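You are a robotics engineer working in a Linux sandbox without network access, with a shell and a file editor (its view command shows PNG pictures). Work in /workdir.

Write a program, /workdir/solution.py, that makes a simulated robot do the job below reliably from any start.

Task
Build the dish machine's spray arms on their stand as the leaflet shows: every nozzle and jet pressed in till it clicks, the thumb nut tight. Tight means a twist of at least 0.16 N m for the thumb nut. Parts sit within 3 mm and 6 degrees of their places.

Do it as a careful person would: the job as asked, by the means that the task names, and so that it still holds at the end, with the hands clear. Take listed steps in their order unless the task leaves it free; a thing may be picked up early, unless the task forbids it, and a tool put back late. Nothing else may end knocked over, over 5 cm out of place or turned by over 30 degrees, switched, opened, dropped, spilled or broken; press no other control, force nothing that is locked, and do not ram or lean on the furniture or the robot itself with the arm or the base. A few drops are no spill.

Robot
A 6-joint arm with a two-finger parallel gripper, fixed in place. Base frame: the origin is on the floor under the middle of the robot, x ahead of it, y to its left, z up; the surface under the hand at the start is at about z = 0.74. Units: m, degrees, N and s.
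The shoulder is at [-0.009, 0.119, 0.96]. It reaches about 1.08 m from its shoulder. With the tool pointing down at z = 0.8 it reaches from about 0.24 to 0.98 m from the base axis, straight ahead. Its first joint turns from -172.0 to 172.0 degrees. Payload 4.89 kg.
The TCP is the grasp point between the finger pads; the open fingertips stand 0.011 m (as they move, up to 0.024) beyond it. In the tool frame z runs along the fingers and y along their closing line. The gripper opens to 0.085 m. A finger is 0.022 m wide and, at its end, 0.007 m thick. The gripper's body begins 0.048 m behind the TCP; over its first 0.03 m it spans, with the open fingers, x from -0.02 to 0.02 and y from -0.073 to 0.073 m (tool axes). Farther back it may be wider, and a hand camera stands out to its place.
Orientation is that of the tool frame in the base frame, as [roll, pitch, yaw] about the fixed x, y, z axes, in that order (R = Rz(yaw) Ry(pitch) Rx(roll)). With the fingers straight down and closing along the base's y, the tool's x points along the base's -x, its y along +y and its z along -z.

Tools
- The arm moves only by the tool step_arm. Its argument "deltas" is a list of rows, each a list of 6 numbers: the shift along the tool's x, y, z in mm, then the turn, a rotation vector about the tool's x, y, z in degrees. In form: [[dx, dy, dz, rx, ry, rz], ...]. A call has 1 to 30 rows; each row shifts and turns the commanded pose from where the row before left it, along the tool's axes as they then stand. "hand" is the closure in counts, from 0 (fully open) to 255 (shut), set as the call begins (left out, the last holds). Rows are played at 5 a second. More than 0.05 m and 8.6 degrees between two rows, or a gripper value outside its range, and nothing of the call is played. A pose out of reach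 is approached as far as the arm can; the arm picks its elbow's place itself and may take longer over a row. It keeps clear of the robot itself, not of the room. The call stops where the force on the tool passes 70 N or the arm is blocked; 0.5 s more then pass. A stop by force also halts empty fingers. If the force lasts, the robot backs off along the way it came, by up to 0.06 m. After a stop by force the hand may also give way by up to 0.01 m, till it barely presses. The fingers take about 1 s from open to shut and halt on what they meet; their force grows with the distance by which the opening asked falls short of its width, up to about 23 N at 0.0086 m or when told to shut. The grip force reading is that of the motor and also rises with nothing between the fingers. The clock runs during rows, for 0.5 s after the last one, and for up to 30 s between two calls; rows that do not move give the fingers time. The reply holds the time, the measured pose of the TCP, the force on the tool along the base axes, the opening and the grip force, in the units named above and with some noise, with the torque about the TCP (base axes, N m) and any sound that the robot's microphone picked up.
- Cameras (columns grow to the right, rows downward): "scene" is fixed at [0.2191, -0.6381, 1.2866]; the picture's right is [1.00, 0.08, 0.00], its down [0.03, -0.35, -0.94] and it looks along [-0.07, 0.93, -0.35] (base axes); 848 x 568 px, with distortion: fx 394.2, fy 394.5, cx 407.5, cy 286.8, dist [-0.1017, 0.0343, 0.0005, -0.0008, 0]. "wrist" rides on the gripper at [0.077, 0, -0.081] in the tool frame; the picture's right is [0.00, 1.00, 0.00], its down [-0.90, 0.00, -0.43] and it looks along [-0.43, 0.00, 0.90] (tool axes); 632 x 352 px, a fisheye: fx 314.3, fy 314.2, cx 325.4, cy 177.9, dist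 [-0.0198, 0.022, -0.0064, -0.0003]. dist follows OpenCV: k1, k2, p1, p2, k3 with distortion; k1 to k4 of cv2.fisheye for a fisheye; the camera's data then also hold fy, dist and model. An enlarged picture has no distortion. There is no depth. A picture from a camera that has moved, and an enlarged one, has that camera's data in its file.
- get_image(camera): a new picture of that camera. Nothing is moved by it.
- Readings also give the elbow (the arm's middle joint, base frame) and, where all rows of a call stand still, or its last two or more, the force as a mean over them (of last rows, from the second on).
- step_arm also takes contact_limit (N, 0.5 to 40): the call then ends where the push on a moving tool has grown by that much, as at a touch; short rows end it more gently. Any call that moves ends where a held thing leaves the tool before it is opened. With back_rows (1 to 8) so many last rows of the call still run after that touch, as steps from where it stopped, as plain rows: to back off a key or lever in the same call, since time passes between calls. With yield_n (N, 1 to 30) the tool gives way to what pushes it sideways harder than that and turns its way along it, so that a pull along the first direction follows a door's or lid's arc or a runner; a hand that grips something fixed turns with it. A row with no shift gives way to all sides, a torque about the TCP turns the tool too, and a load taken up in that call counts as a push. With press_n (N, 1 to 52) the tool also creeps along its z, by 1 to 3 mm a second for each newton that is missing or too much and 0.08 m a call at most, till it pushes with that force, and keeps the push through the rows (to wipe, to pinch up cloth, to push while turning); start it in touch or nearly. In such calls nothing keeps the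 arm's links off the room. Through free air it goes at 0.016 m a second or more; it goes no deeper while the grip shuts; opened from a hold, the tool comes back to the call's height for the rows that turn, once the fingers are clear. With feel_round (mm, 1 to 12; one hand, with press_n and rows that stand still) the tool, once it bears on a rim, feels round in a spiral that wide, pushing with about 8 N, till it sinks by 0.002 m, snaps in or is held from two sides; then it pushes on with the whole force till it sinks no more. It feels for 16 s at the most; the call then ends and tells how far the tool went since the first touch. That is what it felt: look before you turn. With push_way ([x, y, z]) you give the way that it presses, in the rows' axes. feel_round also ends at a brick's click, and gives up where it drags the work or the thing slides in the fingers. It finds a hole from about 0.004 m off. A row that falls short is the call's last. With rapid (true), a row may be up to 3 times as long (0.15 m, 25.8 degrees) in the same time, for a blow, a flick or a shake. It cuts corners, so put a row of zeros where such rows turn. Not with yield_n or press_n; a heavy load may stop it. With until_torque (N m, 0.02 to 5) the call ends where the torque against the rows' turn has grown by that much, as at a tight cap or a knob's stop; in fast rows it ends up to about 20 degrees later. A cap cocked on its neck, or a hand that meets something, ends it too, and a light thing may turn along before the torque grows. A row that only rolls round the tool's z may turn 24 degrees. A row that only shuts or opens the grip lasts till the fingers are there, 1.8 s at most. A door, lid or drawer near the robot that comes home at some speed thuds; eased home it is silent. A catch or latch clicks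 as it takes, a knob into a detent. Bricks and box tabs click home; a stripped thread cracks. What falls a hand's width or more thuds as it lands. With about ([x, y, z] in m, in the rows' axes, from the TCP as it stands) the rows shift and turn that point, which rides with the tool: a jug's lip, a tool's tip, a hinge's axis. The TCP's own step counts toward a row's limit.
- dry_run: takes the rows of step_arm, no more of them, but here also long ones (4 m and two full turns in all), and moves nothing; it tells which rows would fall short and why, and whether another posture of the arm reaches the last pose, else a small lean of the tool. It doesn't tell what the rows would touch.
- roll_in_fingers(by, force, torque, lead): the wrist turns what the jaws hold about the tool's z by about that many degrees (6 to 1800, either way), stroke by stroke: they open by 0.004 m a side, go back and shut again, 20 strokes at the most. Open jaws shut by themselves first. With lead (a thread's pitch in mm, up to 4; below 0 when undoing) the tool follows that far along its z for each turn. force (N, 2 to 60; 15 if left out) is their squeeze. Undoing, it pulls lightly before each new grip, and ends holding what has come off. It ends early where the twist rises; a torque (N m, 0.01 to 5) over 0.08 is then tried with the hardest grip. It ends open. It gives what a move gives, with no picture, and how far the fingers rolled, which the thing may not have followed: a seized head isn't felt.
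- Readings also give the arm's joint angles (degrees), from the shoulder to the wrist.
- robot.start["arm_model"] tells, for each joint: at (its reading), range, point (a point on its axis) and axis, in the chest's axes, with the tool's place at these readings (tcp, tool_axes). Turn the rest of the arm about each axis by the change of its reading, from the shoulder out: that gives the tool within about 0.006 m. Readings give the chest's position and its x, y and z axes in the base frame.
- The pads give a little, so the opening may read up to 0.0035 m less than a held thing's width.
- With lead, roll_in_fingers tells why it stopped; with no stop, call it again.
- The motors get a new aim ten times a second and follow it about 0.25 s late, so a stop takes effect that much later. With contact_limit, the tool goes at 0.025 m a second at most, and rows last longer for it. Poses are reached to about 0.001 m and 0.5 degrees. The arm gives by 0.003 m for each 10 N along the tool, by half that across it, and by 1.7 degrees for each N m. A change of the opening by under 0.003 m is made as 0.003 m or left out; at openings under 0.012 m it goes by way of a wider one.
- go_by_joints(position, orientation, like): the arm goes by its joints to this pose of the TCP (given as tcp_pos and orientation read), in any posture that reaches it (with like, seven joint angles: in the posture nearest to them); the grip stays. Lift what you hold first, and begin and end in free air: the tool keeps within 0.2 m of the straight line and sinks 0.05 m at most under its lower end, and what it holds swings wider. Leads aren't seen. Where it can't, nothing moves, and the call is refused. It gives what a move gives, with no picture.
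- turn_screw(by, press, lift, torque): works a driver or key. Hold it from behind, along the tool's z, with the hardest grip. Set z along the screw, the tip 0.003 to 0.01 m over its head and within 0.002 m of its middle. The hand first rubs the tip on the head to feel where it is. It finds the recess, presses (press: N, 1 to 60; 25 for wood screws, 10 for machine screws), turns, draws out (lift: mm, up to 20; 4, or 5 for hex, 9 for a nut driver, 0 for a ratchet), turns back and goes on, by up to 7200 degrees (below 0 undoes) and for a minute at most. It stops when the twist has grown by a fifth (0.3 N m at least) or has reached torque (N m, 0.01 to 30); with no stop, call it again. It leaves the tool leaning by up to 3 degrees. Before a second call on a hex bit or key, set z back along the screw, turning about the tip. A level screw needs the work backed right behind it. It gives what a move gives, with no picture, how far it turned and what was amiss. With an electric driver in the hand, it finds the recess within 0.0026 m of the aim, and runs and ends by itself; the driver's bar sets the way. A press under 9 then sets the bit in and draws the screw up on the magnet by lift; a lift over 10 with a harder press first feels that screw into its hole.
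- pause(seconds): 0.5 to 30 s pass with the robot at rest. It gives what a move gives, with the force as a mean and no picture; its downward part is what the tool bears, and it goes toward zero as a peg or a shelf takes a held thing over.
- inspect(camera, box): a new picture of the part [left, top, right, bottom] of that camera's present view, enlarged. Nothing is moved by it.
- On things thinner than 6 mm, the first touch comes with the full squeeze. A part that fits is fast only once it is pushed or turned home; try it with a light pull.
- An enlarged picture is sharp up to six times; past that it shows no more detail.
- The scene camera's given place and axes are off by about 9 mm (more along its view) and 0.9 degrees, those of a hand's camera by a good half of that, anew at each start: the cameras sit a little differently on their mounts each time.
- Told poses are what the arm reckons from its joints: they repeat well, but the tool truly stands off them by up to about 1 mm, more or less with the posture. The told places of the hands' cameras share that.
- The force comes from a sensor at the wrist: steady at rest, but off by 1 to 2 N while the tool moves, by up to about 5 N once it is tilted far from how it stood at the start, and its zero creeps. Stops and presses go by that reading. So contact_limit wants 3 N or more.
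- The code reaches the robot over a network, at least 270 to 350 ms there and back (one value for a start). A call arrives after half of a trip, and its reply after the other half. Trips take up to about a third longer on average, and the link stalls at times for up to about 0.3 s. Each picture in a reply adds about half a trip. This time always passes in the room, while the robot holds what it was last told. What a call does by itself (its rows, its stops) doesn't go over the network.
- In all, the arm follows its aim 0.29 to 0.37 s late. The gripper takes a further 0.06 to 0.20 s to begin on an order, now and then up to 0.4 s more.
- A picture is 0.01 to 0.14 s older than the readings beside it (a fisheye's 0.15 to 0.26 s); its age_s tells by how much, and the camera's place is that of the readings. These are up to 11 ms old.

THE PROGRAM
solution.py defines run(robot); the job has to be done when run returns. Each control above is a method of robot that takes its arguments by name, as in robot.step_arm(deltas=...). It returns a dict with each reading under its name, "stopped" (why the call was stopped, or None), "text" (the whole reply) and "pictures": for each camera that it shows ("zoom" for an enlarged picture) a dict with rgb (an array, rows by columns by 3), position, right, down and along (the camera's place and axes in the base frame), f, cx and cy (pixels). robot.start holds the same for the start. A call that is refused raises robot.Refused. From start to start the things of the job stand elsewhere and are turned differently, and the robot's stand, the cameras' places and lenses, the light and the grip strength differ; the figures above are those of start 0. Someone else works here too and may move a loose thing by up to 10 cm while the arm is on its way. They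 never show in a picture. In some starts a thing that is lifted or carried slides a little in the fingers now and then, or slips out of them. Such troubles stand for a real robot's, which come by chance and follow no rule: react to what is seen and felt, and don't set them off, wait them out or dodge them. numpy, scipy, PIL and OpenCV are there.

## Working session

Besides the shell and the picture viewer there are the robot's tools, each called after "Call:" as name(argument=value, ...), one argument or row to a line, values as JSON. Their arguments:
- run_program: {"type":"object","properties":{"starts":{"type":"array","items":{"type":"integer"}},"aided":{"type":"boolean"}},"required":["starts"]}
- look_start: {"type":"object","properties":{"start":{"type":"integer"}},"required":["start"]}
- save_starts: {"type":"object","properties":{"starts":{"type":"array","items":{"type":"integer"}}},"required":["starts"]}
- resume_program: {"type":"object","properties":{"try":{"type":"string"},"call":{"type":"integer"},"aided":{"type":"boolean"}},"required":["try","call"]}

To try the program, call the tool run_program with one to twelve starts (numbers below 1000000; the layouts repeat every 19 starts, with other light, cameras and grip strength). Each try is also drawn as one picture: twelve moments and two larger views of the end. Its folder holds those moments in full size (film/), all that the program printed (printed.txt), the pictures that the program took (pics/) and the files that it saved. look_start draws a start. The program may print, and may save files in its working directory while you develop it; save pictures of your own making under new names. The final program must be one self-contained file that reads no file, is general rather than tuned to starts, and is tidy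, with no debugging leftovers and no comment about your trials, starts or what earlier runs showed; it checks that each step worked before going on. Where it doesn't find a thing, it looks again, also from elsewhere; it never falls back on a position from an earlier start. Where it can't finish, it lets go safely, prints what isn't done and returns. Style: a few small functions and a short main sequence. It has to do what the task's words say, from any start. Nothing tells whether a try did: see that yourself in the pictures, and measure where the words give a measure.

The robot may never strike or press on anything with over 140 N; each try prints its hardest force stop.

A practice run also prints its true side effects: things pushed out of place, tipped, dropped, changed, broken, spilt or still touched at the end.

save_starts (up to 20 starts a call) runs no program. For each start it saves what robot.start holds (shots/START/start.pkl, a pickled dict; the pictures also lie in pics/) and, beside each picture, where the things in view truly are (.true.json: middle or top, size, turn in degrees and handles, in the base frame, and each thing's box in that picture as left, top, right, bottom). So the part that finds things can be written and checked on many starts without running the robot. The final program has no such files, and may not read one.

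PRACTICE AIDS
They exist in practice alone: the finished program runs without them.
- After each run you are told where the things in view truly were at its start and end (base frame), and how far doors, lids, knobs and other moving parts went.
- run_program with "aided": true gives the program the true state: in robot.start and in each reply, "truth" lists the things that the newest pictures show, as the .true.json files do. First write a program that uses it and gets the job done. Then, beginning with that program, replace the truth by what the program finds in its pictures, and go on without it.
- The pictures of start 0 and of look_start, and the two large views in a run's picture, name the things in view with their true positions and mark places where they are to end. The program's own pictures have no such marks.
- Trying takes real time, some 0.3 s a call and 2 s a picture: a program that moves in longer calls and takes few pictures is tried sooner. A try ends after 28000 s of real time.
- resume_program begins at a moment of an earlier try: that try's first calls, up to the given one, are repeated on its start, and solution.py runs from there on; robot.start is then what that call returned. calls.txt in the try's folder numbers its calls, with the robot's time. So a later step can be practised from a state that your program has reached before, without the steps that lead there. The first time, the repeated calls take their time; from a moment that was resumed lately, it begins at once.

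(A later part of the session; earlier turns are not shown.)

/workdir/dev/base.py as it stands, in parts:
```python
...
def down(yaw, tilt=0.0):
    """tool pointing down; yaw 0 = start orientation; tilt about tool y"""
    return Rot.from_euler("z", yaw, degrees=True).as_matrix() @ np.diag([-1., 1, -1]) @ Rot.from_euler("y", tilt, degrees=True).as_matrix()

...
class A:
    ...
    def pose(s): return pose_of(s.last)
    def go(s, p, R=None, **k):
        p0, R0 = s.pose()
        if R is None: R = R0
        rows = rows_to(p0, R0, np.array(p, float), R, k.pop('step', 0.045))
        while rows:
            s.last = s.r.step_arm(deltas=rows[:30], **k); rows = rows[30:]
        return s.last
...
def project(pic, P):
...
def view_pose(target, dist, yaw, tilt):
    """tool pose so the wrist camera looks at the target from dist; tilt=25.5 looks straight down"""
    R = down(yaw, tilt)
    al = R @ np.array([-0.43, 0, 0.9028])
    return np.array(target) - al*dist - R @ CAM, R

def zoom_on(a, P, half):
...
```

Call:
run_program(
  starts=[6],
)

```text
start 6: the program ran to its end; ended at 84 s after 59 calls; force stops 0; side effects: none; picture: runs/004_start6/film.png
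truly, at the start (base frame, m): wash arm middle [0.562, 0.218, 0.751], turned -63.0 degrees; rinse arm middle [0.583, -0.015, 0.748], turned -178.0 degrees; thrust bearing middle [0.742, -0.25, 0.745], turned 7.0 degrees; spacer sleeve middle [0.536, -0.389, 0.757], turned -150.0 degrees; top washer middle [0.595, -0.321, 0.75], turned -86.0 degrees; wash nozzle middle [0.607, -0.149, 0.75], turned -96.0 degrees; wash nozzle middle [0.532, -0.514, 0.758], turned 68.0 degrees; wash nozzle middle [0.506, -0.621, 0.75], turned -123.0 degrees; wash nozzle middle [0.662, -0.24, 0.75], turned -3.0 degrees; wash nozzle middle [0.703, -0.639, 0.75], turned 20.0 degrees; wash nozzle middle [0.503, -0.237, 0.75], turned -44.0 degrees; rinse jet middle [0.598, -0.545, 0.756], turned 63.0 degrees; rinse jet middle [0.461, -0.236, 0.748], turned 113.0 degrees; rinse jet middle [0.773, -0.454, 0.748], turned -58.0 degrees; rinse jet middle [0.385, -0.592, 0.748], turned 68.0 degrees; thumb nut middle [0.646, -0.654, 0.749], turned -90.0 degrees
truly, at the end (base frame, m): rinse arm middle [0.583, -0.015, 0.748], turned -178.0 degrees; thrust bearing middle [0.742, -0.25, 0.745], turned 7.0 degrees; spacer sleeve middle [0.536, -0.389, 0.757], turned -150.0 degrees; top washer middle [0.595, -0.321, 0.75], turned -86.0 degrees; wash nozzle middle [0.607, -0.149, 0.75], turned -96.0 degrees; wash nozzle middle [0.532, -0.514, 0.758], turned 68.0 degrees; wash nozzle middle [0.506, -0.621, 0.75], turned -123.0 degrees; wash nozzle middle [0.662, -0.24, 0.75], turned -3.0 degrees; wash nozzle middle [0.703, -0.639, 0.75], turned 20.0 degrees; wash nozzle middle [0.503, -0.237, 0.75], turned -44.0 degrees; rinse jet middle [0.598, -0.545, 0.756], turned 63.0 degrees; rinse jet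 middle [0.461, -0.236, 0.748], turned 113.0 degrees; rinse jet middle [0.773, -0.454, 0.748], turned -58.0 degrees; rinse jet middle [0.385, -0.592, 0.748], turned 68.0 degrees; thumb nut middle [0.646, -0.654, 0.749], turned -90.0 degrees; nozzle board middle [0.599, -0.503, 0.749], turned -88.0 degrees
None [ 0.6098104  -0.205       1.01373258] [0.6092, -0.2047, 1.0126]
None [ 0.46120688 -0.205       0.9506062 ] [0.4611, -0.2048, 0.9507]
None [ 0.575      -0.33235786  0.94007732] [0.5748, -0.333, 0.9411]
None [ 0.575      -0.07764214  0.94007732] [0.577, -0.2671, 1.0487]
None [ 0.54073842 -0.621       0.84373599] [0.5405, -0.6216, 0.844]
None [ 0.46349124 -0.621       0.84047762] [0.464, -0.621, 0.8396]
None [ 0.41973842 -0.592       0.84173599] [0.4196, -0.5916, 0.8417]
None [ 0.34249124 -0.592       0.83847762] [0.3415, -0.5919, 0.8384]
None [ 0.68073842 -0.654       0.84273599] [0.6129, -0.6401, 0.9455]
None [ 0.60349124 -0.654       0.83947762] [0.6034, -0.6551, 0.8392]
None [ 0.60473842 -0.5         0.84373599] [0.6054, -0.4995, 0.8434]
None [ 0.52749124 -0.5         0.84047762] [0.5282, -0.4996, 0.8399]
```

```bash
cd /workdir; cat > dev/mont.py <<'EOF'
import sys, cv2, numpy as np
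def mont(files, out, cols=2, size=None, rot=False, label=True):
    ims=[]
    for f in files:
        im=cv2.imread(f) if isinstance(f,str) else f
        if rot: im=im[::-1,::-1].copy()
        if size: 
            s=size/max(im.shape[:2]); im=cv2.resize(im,None,fx=s,fy=s,interpolation=cv2.INTER_AREA if s<1 else cv2.INTER_CUBIC)
        if label and isinstance(f,str): cv2.putText(im,f.split('/')[-1][:-4],(5,15),0,0.5,(0,0,255),1)
        ims.append(im)
    h=max(i.shape[0] for i in ims); w=max(i.shape[1] for i in ims)
    rows=(len(ims)+cols-1)//cols
    M=np.zeros((rows*h,cols*w,3),np.uint8)
    for k,i in enumerate(ims): M[k//cols*h:k//cols*h+i.shape[0],k%cols*w:k%cols*w+i.shape[1]]=i
    cv2.imwrite(out,M)
if __name__=='__main__':
    mont(sys.argv[4:],sys.argv[1],int(sys.argv[2]),int(sys.argv[3]) or None)
EOF
ls runs/004_start6/pics/*.png; python3 - <<'EOF'
import sys,glob; sys.path.insert(0,'dev')
from mont import mont
F=sorted(glob.glob('runs/004_start6/pics/*zoom.png'))
mont(F[:4][::-1],'v/a.png',2,rot=True); mont(F[4:10],'v/b.png',2); mont(F[12:],'v/c.png',3)
EOF
```

```text
runs/004_start6/pics/000_scene.png
runs/004_start6/pics/000_wrist.png
runs/004_start6/pics/003_zoom.png
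runs/004_start6/pics/004_zoom.png
runs/004_start6/pics/006_zoom.png
runs/004_start6/pics/007_zoom.png
runs/004_start6/pics/013_zoom.png
runs/004_start6/pics/014_zoom.png
runs/004_start6/pics/019_zoom.png
runs/004_start6/pics/020_zoom.png
runs/004_start6/pics/025_zoom.png
runs/004_start6/pics/026_zoom.png
runs/004_start6/pics/031_zoom.png
runs/004_start6/pics/032_zoom.png
runs/004_start6/pics/037_zoom.png
runs/004_start6/pics/042_zoom.png
runs/004_start6/pics/047_zoom.png
runs/004_start6/pics/052_zoom.png
runs/004_start6/pics/057_zoom.png
runs/004_start6/pics/062_zoom.png
runs/004_start6/pics/067_zoom.png
runs/004_start6/pics/072_zoom.png
```

View /workdir/v/a.png

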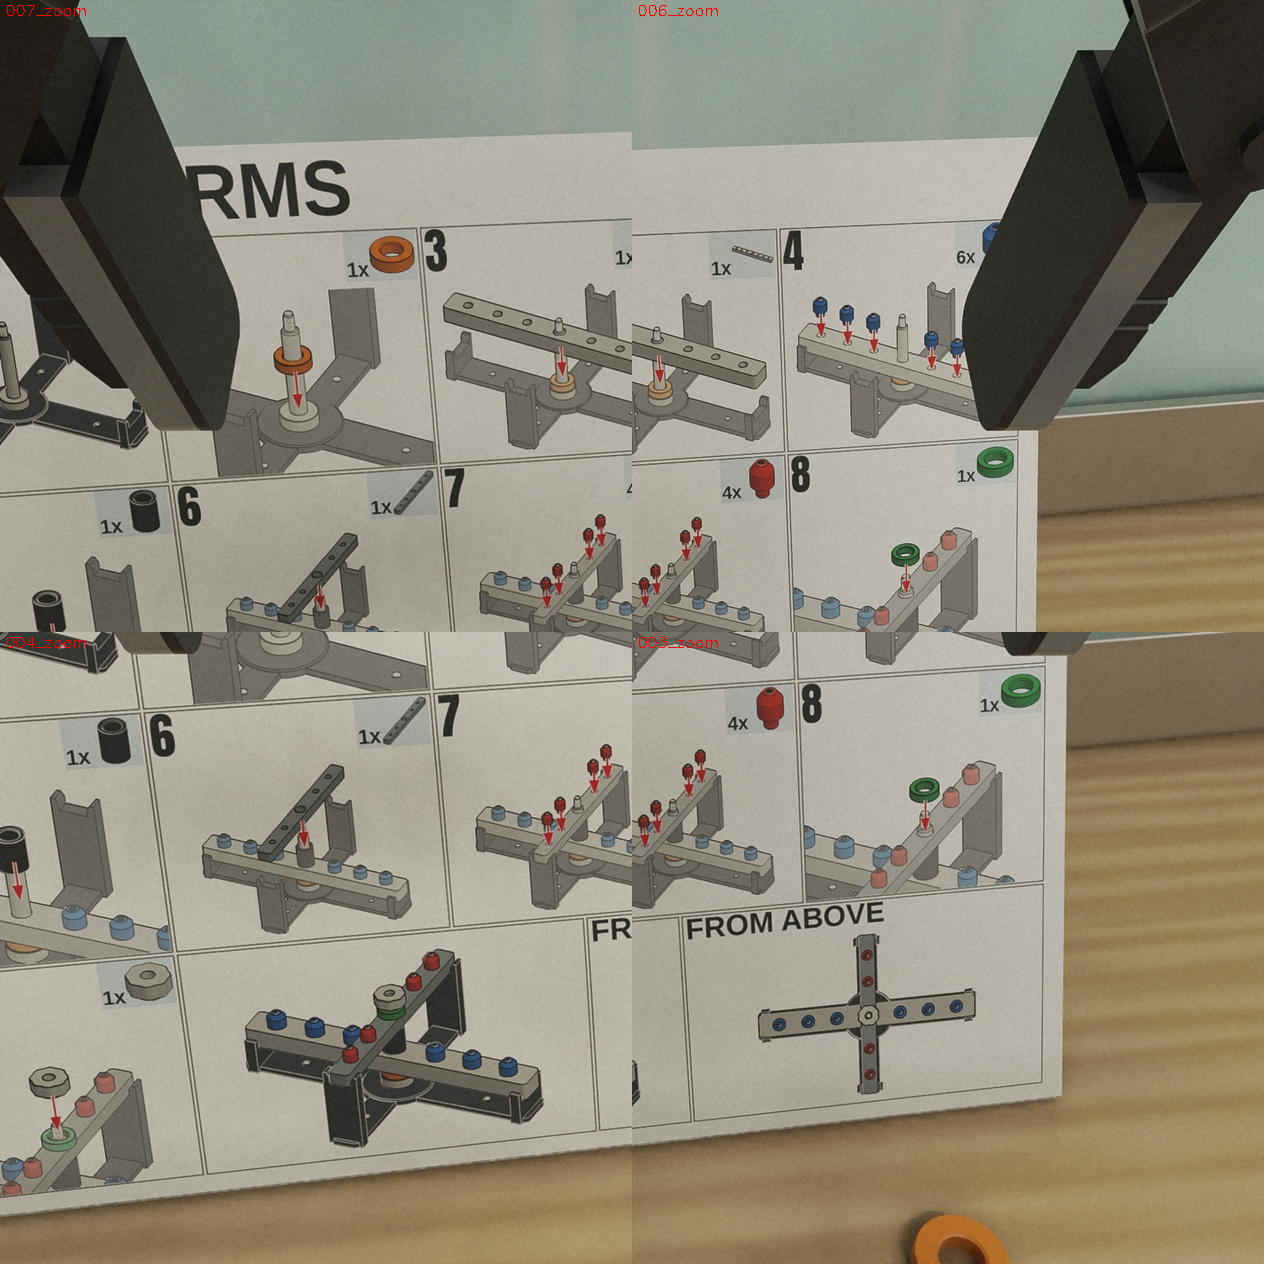

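View /workdir/v/b.png

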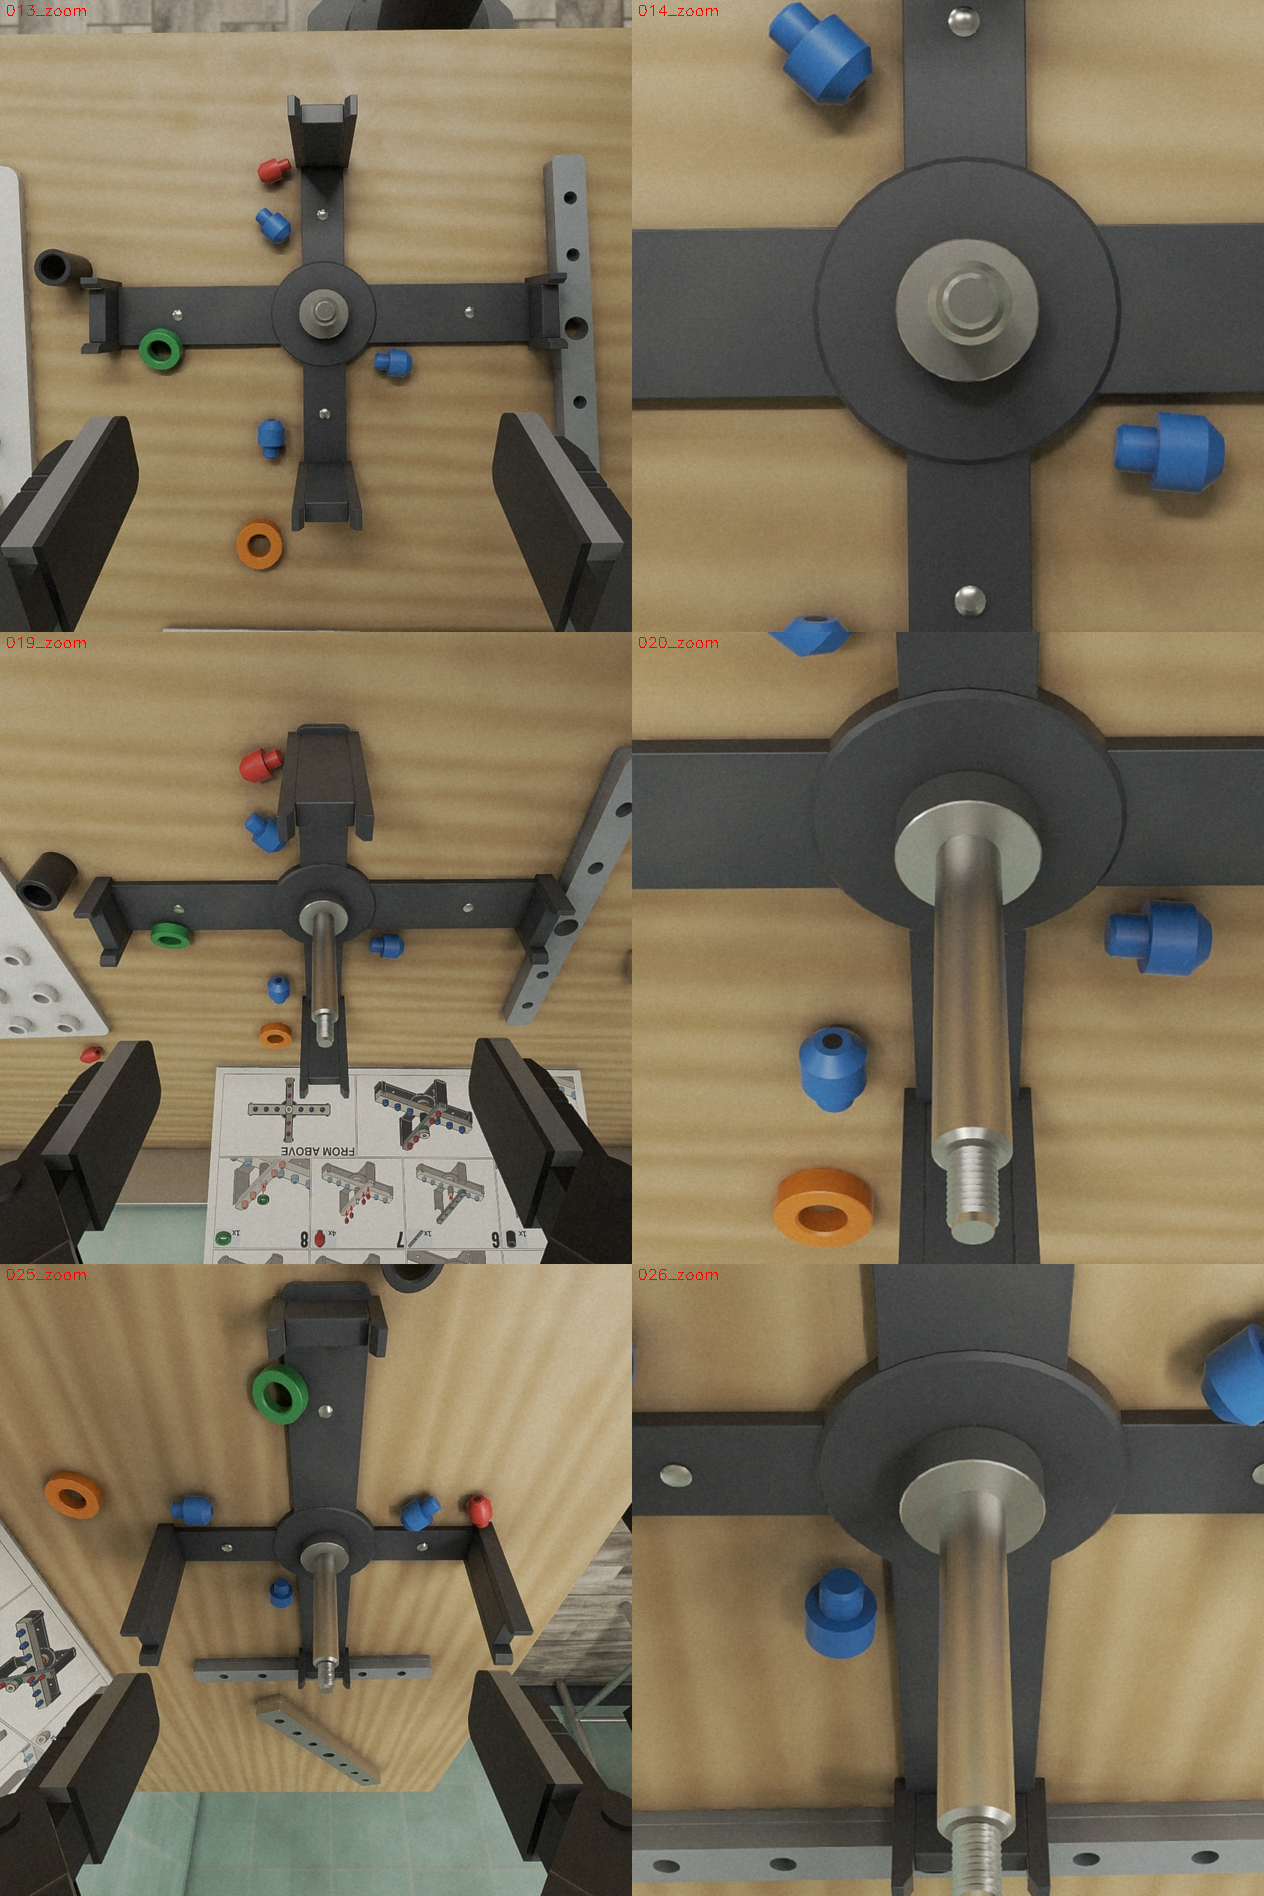

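View /workdir/v/c.png

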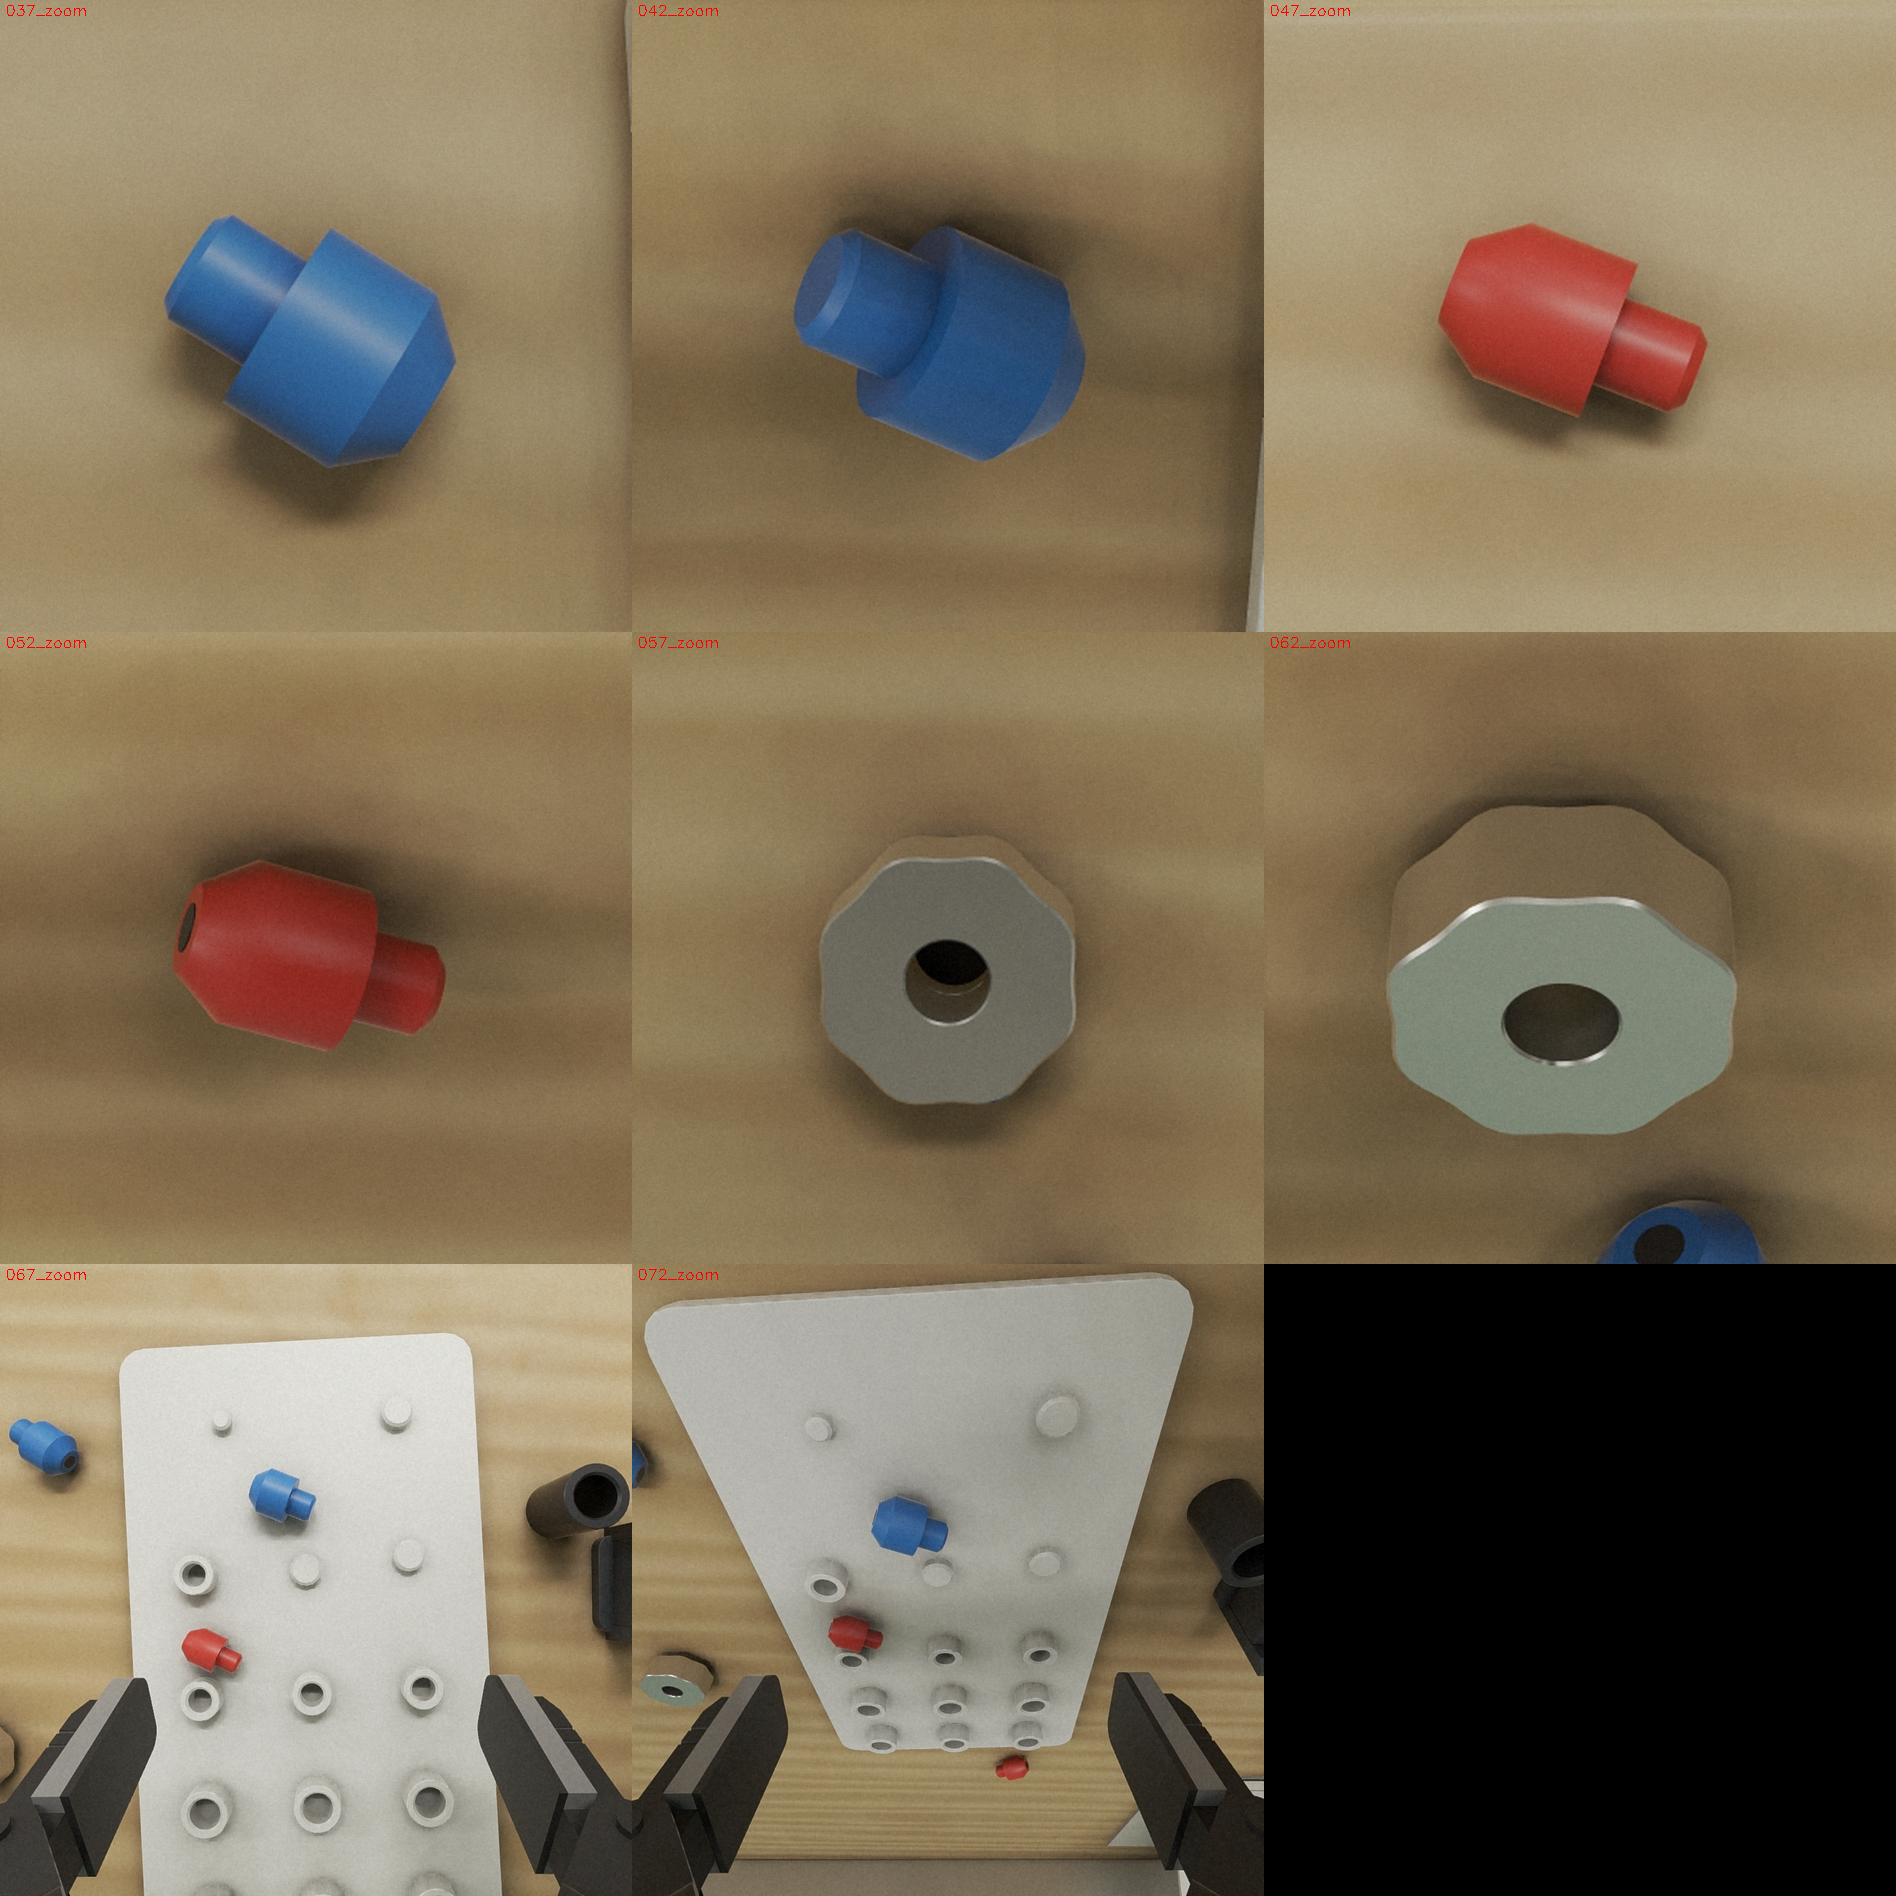

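```bash
cd /workdir; cat dev/base.py > solution.py; cat >> solution.py <<'EOF'
def run(robot):
    a = A(robot)
    sc = robot.start['pictures']['scene']
    P = np.array([0.50,-0.15,1.13])
    d = P - sc['position']; az = np.degrees(np.arctan2(d[1],d[0])); el = np.degrees(np.arctan2(-d[2], np.hypot(d[0],d[1]))); print(az, el, sc)
    k=0
    def shot(half=0.15, off=0.09):
        nonlocal k
        p,R = a.pose(); c = p - R[:,2]*off
        u,v = project(sc,c)[0]; h = half/np.linalg.norm(c-sc['position'])*sc['f']
        r = robot.inspect(camera='scene', box=[int(max(0,u-h*1.3)),int(max(0,v-h)),int(u+h*1.3),int(v+h)])
        pickle.dump((a.last, r['pictures']['zoom']), open(f'g{k}.pkl','wb')); k+=1
    def wshot():
        nonlocal k
        r = robot.inspect(camera='wrist', box=[150,130,500,352])
        pickle.dump((a.last, r['pictures']['zoom']), open(f'g{k}.pkl','wb')); k+=1
    P = np.array([0.50,-0.15,1.05])
    a.go(P, down(az)); 
    for h in (0,100,150,190,255):
        a.last = robot.step_arm(deltas=[[0]*6]*6, hand=h); print(h, a.last['gripper_width'], a.last['gripper_force']); shot(); wshot()
    a.go(P, down(az-90)); shot()
    a.last = robot.step_arm(deltas=[[0]*6]*6, hand=0); shot()
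    a.go(P, down(az-135)); shot()
    a.go(P, down(az-45)); shot()
    for h in range(0,256,15):
        a.last = robot.step_arm(deltas=[[0]*6]*2, hand=h); print(h, a.last['gripper_width'], a.last['gripper_force'], a.last['tcp_pos'], a.last['clock'])
    a.last = robot.step_arm(deltas=[[0]*6]*6, hand=0)
    a.go([0.4,0.1,1.05], down(0))
    for c,half in (([0.322,0.208,0.76],0.18),([0.283,0.516,0.755],0.14)):
      for tilt in (25.5,-15):
        p,R = view_pose(c,0.3,20,tilt); r=a.go(p,R); print(r['stopped'], p, r['tcp_pos'])
        zoom_on(a,c,half); zoom_on(a,c,0.06)
EOF
```

```text
(no output)
```

Call:
run_program(
  starts=[7],
)

```text
start 7: the program crashed; ended at 5 s after 3 calls; force stops 0; side effects: none; picture: runs/005_start7/film.png
truly, at the start (base frame, m): wash arm middle [0.322, 0.208, 0.751], turned 124.0 degrees; rinse arm middle [0.283, 0.516, 0.748], turned 100.0 degrees; thrust bearing middle [0.454, 0.035, 0.745], turned 115.0 degrees; spacer sleeve middle [0.658, 0.207, 0.757], turned -19.0 degrees; top washer middle [0.712, 0.123, 0.744], turned 108.0 degrees; wash nozzle middle [0.83, 0.001, 0.758], turned -80.0 degrees; wash nozzle middle [0.774, 0.226, 0.75], turned -180.0 degrees; wash nozzle middle [0.62, 0.131, 0.756], turned 124.0 degrees; wash nozzle middle [0.679, 0.03, 0.75], turned -128.0 degrees; wash nozzle middle [0.568, -0.094, 0.75], turned 140.0 degrees; wash nozzle middle [0.566, 0.004, 0.75], turned -140.0 degrees; rinse jet middle [0.735, 0.212, 0.748], turned 1.0 degrees; rinse jet middle [0.864, 0.113, 0.749], turned 11.0 degrees; rinse jet middle [0.585, 0.064, 0.748], turned 57.0 degrees; rinse jet middle [0.833, -0.138, 0.748], turned -71.0 degrees; thumb nut middle [0.739, -0.232, 0.749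], turned 108.0 degrees
truly, at the end (base frame, m): wash arm middle [0.322, 0.208, 0.751], turned 124.0 degrees; rinse arm middle [0.283, 0.516, 0.748], turned 100.0 degrees; thrust bearing middle [0.454, 0.035, 0.745], turned 115.0 degrees; spacer sleeve middle [0.658, 0.207, 0.757], turned -19.0 degrees; top washer middle [0.712, 0.123, 0.744], turned 108.0 degrees; wash nozzle middle [0.83, 0.001, 0.758], turned -80.0 degrees; wash nozzle middle [0.774, 0.226, 0.75], turned -180.0 degrees; wash nozzle middle [0.62, 0.131, 0.756], turned 124.0 degrees; wash nozzle middle [0.679, 0.03, 0.75], turned -128.0 degrees; wash nozzle middle [0.568, -0.094, 0.75], turned 140.0 degrees; wash nozzle middle [0.566, 0.004, 0.75], turned -140.0 degrees; rinse jet middle [0.735, 0.212, 0.748], turned 1.0 degrees; rinse jet middle [0.864, 0.113, 0.749], turned 11.0 degrees; rinse jet middle [0.585, 0.064, 0.748], turned 57.0 degrees; rinse jet middle [0.833, -0.138, 0.748], turned -71.0 degrees; thumb nut middle [0.739, -0.232, 0.749], turned 108.0 degrees
50.51163758268312 19.000370252242835 {'position': array([ 0.2191, -0.4909,  1.2821]), 'right': array([0.9956, 0.0941, 0.    ]), 'down': array([ 0.0655, -0.6931, -0.7179]), 'along': array([-0.0675,  0.7147, -0.6962]), 'f': 359.5, 'cx': 407.5, 'cy': 286.8, 'fy': 359.7, 'dist': array([-0.1017,  0.0343,  0.0005, -0.0008,  0.    ]), 'model': 'radial', 'age_s': 0.038, 'rgb': array([[[167, 184, 170],
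        [168, 187, 173],
        [169, 189, 175],
        ...,
        [106, 106, 102],
        [ 99,  99,  96],
        [102, 101,  98]],

       [[172, 187, 173],
        [171, 189, 175],
        [169, 189, 174],
        ...,
        [106, 103, 101],
        [101, 100,  97],
        [100,  99,  94]],

       [[171, 188, 175],
        [171, 188, 173],
        [168, 187, 171],
        ...,
        [103, 102,  99],
        [102, 102,  98],
        [100, 102,  95]],

       ...,

       [[214, 210, 202],
        [214, 212, 200],
        [213, 210, 198],
        ...,
        [199, 176, 126],
        [198, 175, 125],
        [198, 174, 123]],

       [[214, 210, 200],
        [212, 210, 198],
        [206, 204, 191],
        ...,
        [197, 176, 127],
        [199, 177, 127],
        [199, 176, 127]],

       [[206, 204, 194],
        [204, 202, 193],
        [204, 203, 191],
        ...,
        [204, 181, 134],
        [203, 180, 132],
        [202, 180, 132]]], shape=(568, 848, 3), dtype=uint8)}
0 0.0853 0.0
Traceback (most recent call last):
  File "solution.py", line 82, in run
    a.last = robot.step_arm(deltas=[[0]*6]*6, hand=h); print(h, a.last['gripper_width'], a.last['gripper_force']); shot(); wshot()
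                                                                                                                   ~~~~^^
  File "solution.py", line 73, in shot
    r = robot.inspect(camera='scene', box=[int(max(0,u-h*1.3)),int(max(0,v-h)),int(u+h*1.3),int(v+h)])
Refused: 880 is not a number from 0 to 848
```

```bash
cd /workdir; ls runs/005_start7; head -60 runs/005_start7/printed.txt | cut -c1-200
```

```text
calls.txt
film
film.png
pics
printed.txt
solution.py
50.51163758268312 19.000370252242835 {'position': array([ 0.2191, -0.4909,  1.2821]), 'right': array([0.9956, 0.0941, 0.    ]), 'down': array([ 0.0655, -0.6931, -0.7179]), 'along': array([-0.0675,  0.
        [168, 187, 173],
        [169, 189, 175],
        ...,
        [106, 106, 102],
        [ 99,  99,  96],
        [102, 101,  98]],

       [[172, 187, 173],
        [171, 189, 175],
        [169, 189, 174],
        ...,
        [106, 103, 101],
        [101, 100,  97],
        [100,  99,  94]],

       [[171, 188, 175],
        [171, 188, 173],
        [168, 187, 171],
        ...,
        [103, 102,  99],
        [102, 102,  98],
        [100, 102,  95]],

       ...,

       [[214, 210, 202],
        [214, 212, 200],
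        [213, 210, 198],
        ...,
        [199, 176, 126],
        [198, 175, 125],
        [198, 174, 123]],

       [[214, 210, 200],
        [212, 210, 198],
        [206, 204, 191],
        ...,
        [197, 176, 127],
        [199, 177, 127],
        [199, 176, 127]],

       [[206, 204, 194],
        [204, 202, 193],
        [204, 203, 191],
        ...,
        [204, 181, 134],
        [203, 180, 132],
        [202, 180, 132]]], shape=(568, 848, 3), dtype=uint8)}
0 0.0853 0.0
Traceback (most recent call last):
  File "solution.py", line 82, in run
    a.last = robot.step_arm(deltas=[[0]*6]*6, hand=h); print(h, a.last['gripper_width'], a.last['gripper_force']); shot(); wshot()
                                                                                                                   ~~~~^^
  File "solution.py", line 73, in shot
    r = robot.inspect(camera='scene', box=[int(max(0,u-h*1.3)),int(max(0,v-h)),int(u+h*1.3),int(v+h)])
```

```bash
cd /workdir; sed -i 's/P = np.array(\[0.50,-0.15,1.13\])/P = np.array([0.42,-0.08,1.05])/; s/P = np.array(\[0.50,-0.15,1.05\])/P = np.array([0.42,-0.08,0.98])/; s/print(az, el, sc)/print(az, el)/; s/int(u+h\*1.3),int(v+h)/int(min(848,u+h*1.3)),int(min(568,v+h))/' solution.py
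```

```text
(no output)
```

Call:
run_program(
  starts=[7],
)

```text
start 7: the program ran to its end; ended at 82 s after 56 calls; force stops 0; side effects: none; picture: runs/006_start7/film.png
truly, at the start (base frame, m): wash arm middle [0.322, 0.208, 0.751], turned 124.0 degrees; rinse arm middle [0.283, 0.516, 0.748], turned 100.0 degrees; thrust bearing middle [0.454, 0.035, 0.745], turned 115.0 degrees; spacer sleeve middle [0.658, 0.207, 0.757], turned -19.0 degrees; top washer middle [0.712, 0.123, 0.744], turned 108.0 degrees; wash nozzle middle [0.83, 0.001, 0.758], turned -80.0 degrees; wash nozzle middle [0.774, 0.226, 0.75], turned -180.0 degrees; wash nozzle middle [0.62, 0.131, 0.756], turned 124.0 degrees; wash nozzle middle [0.679, 0.03, 0.75], turned -128.0 degrees; wash nozzle middle [0.568, -0.094, 0.75], turned 140.0 degrees; wash nozzle middle [0.566, 0.004, 0.75], turned -140.0 degrees; rinse jet middle [0.735, 0.212, 0.748], turned 1.0 degrees; rinse jet middle [0.864, 0.113, 0.749], turned 11.0 degrees; rinse jet middle [0.585, 0.064, 0.748], turned 57.0 degrees; rinse jet middle [0.833, -0.138, 0.748], turned -71.0 degrees; thumb nut middle [0.739, -0.232, 0.749], turned 108.0 degrees
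truly, at the end (base frame, m): wash arm middle [0.322, 0.208, 0.751], turned 124.0 degrees; rinse arm middle [0.283, 0.516, 0.748], turned 100.0 degrees; thrust bearing middle [0.454, 0.035, 0.745], turned 115.0 degrees; spacer sleeve middle [0.658, 0.207, 0.757], turned -19.0 degrees; top washer middle [0.712, 0.123, 0.744], turned 108.0 degrees; wash nozzle middle [0.83, 0.001, 0.758], turned -80.0 degrees; wash nozzle middle [0.774, 0.226, 0.75], turned -180.0 degrees; wash nozzle middle [0.62, 0.131, 0.756], turned 124.0 degrees; wash nozzle middle [0.679, 0.03, 0.75], turned -128.0 degrees; wash nozzle middle [0.568, -0.094, 0.75], turned 140.0 degrees; wash nozzle middle [0.566, 0.004, 0.75], turned -140.0 degrees; rinse jet middle [0.735, 0.212, 0.748], turned 1.0 degrees; rinse jet middle [0.864, 0.113, 0.749], turned 11.0 degrees; rinse jet middle [0.585, 0.064, 0.748], turned 57.0 degrees; rinse jet middle [0.833, -0.138, 0.748], turned -71.0 degrees; thumb nut middle [0.739, -0.232, 0.749], turned 108.0 degrees
63.944754077529 26.905591973954696
0 0.0853 0.0
100 0.0524 0.1
150 0.0354 0.0
190 0.0211 0.0
255 0.0 32.1
0 0.0847 0.1 [0.4199, -0.0804, 0.9801] 36.0
15 0.0799 0.1 [0.4199, -0.0804, 0.9801] 37.5
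30 0.0748 0.0 [0.4199, -0.0804, 0.9801] 39.1
45 0.07 0.1 [0.4199, -0.0804, 0.9801] 40.6
60 0.0649 0.1 [0.4199, -0.0804, 0.9801] 42.2
75 0.0598 0.1 [0.4199, -0.0804, 0.9801] 43.8
90 0.0547 0.1 [0.4199, -0.0804, 0.9801] 45.3
105 0.0496 0.1 [0.4199, -0.0804, 0.9801] 46.9
120 0.0449 0.0 [0.4199, -0.0804, 0.9801] 48.4
135 0.0394 0.1 [0.4199, -0.0804, 0.9801] 50.0
150 0.0347 0.0 [0.4199, -0.0804, 0.9801] 51.5
165 0.0296 0.0 [0.4199, -0.0804, 0.9801] 53.1
180 0.0248 0.0 [0.4199, -0.0804, 0.9801] 54.6
195 0.0197 0.0 [0.4199, -0.0804, 0.9801] 56.2
210 0.015 0.0 [0.4199, -0.0804, 0.9801] 57.7
225 0.0095 0.2 [0.4199, -0.0804, 0.9801] 59.7
240 0.0051 0.0 [0.4199, -0.0804, 0.9801] 61.6
255 0.0 32.7 [0.4199, -0.0804, 0.9801] 63.2
None [0.35469547 0.21990018 0.95373337] [0.3548, 0.22, 0.9548]
None [0.22862993 0.17401607 0.92991277] [0.2297, 0.1746, 0.9304]
None [0.31569547 0.52790018 0.94873337] [0.3151, 0.5273, 0.947]
None [0.18962993 0.48201607 0.92491277] [0.1903, 0.4821, 0.9253]
```

```bash
cd /workdir; ls runs/006_start7 runs/006_start7/pics/*.png
```

```text
runs/006_start7/pics/000_scene.png
runs/006_start7/pics/000_wrist.png
runs/006_start7/pics/003_zoom.png
runs/006_start7/pics/005_zoom.png
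runs/006_start7/pics/007_zoom.png
runs/006_start7/pics/008_zoom.png
runs/006_start7/pics/011_zoom.png
runs/006_start7/pics/012_zoom.png
runs/006_start7/pics/014_zoom.png
runs/006_start7/pics/015_zoom.png
runs/006_start7/pics/018_zoom.png
runs/006_start7/pics/019_zoom.png
runs/006_start7/pics/021_zoom.png
runs/006_start7/pics/024_zoom.png
runs/006_start7/pics/026_zoom.png
runs/006_start7/pics/029_zoom.png
runs/006_start7/pics/056_zoom.png
runs/006_start7/pics/057_zoom.png
runs/006_start7/pics/060_zoom.png
runs/006_start7/pics/061_zoom.png
runs/006_start7/pics/063_zoom.png
runs/006_start7/pics/064_zoom.png
runs/006_start7/pics/067_zoom.png
runs/006_start7/pics/068_zoom.png

runs/006_start7:
calls.txt
film
film.png
g0.pkl
g1.pkl
g10.pkl
g11.pkl
g12.pkl
g13.pkl
g2.pkl
g3.pkl
g4.pkl
g5.pkl
g6.pkl
g7.pkl
g8.pkl
g9.pkl
pics
printed.txt
solution.py
```

```bash
cd /workdir; python3 - <<'EOF'
import sys,glob; sys.path.insert(0,'dev')
from mont import mont
P='runs/006_start7/pics/%03d_zoom.png'
mont([P%k for k in (3,14,18,21,26,29)],'v/a.png',2); mont([P%k for k in (5,8,12,15,19)],'v/b.png',3,500); mont([P%k for k in (56,57,61,63,64,68)],'v/c.png',3,500)
EOF
```

```text
(no output)
```

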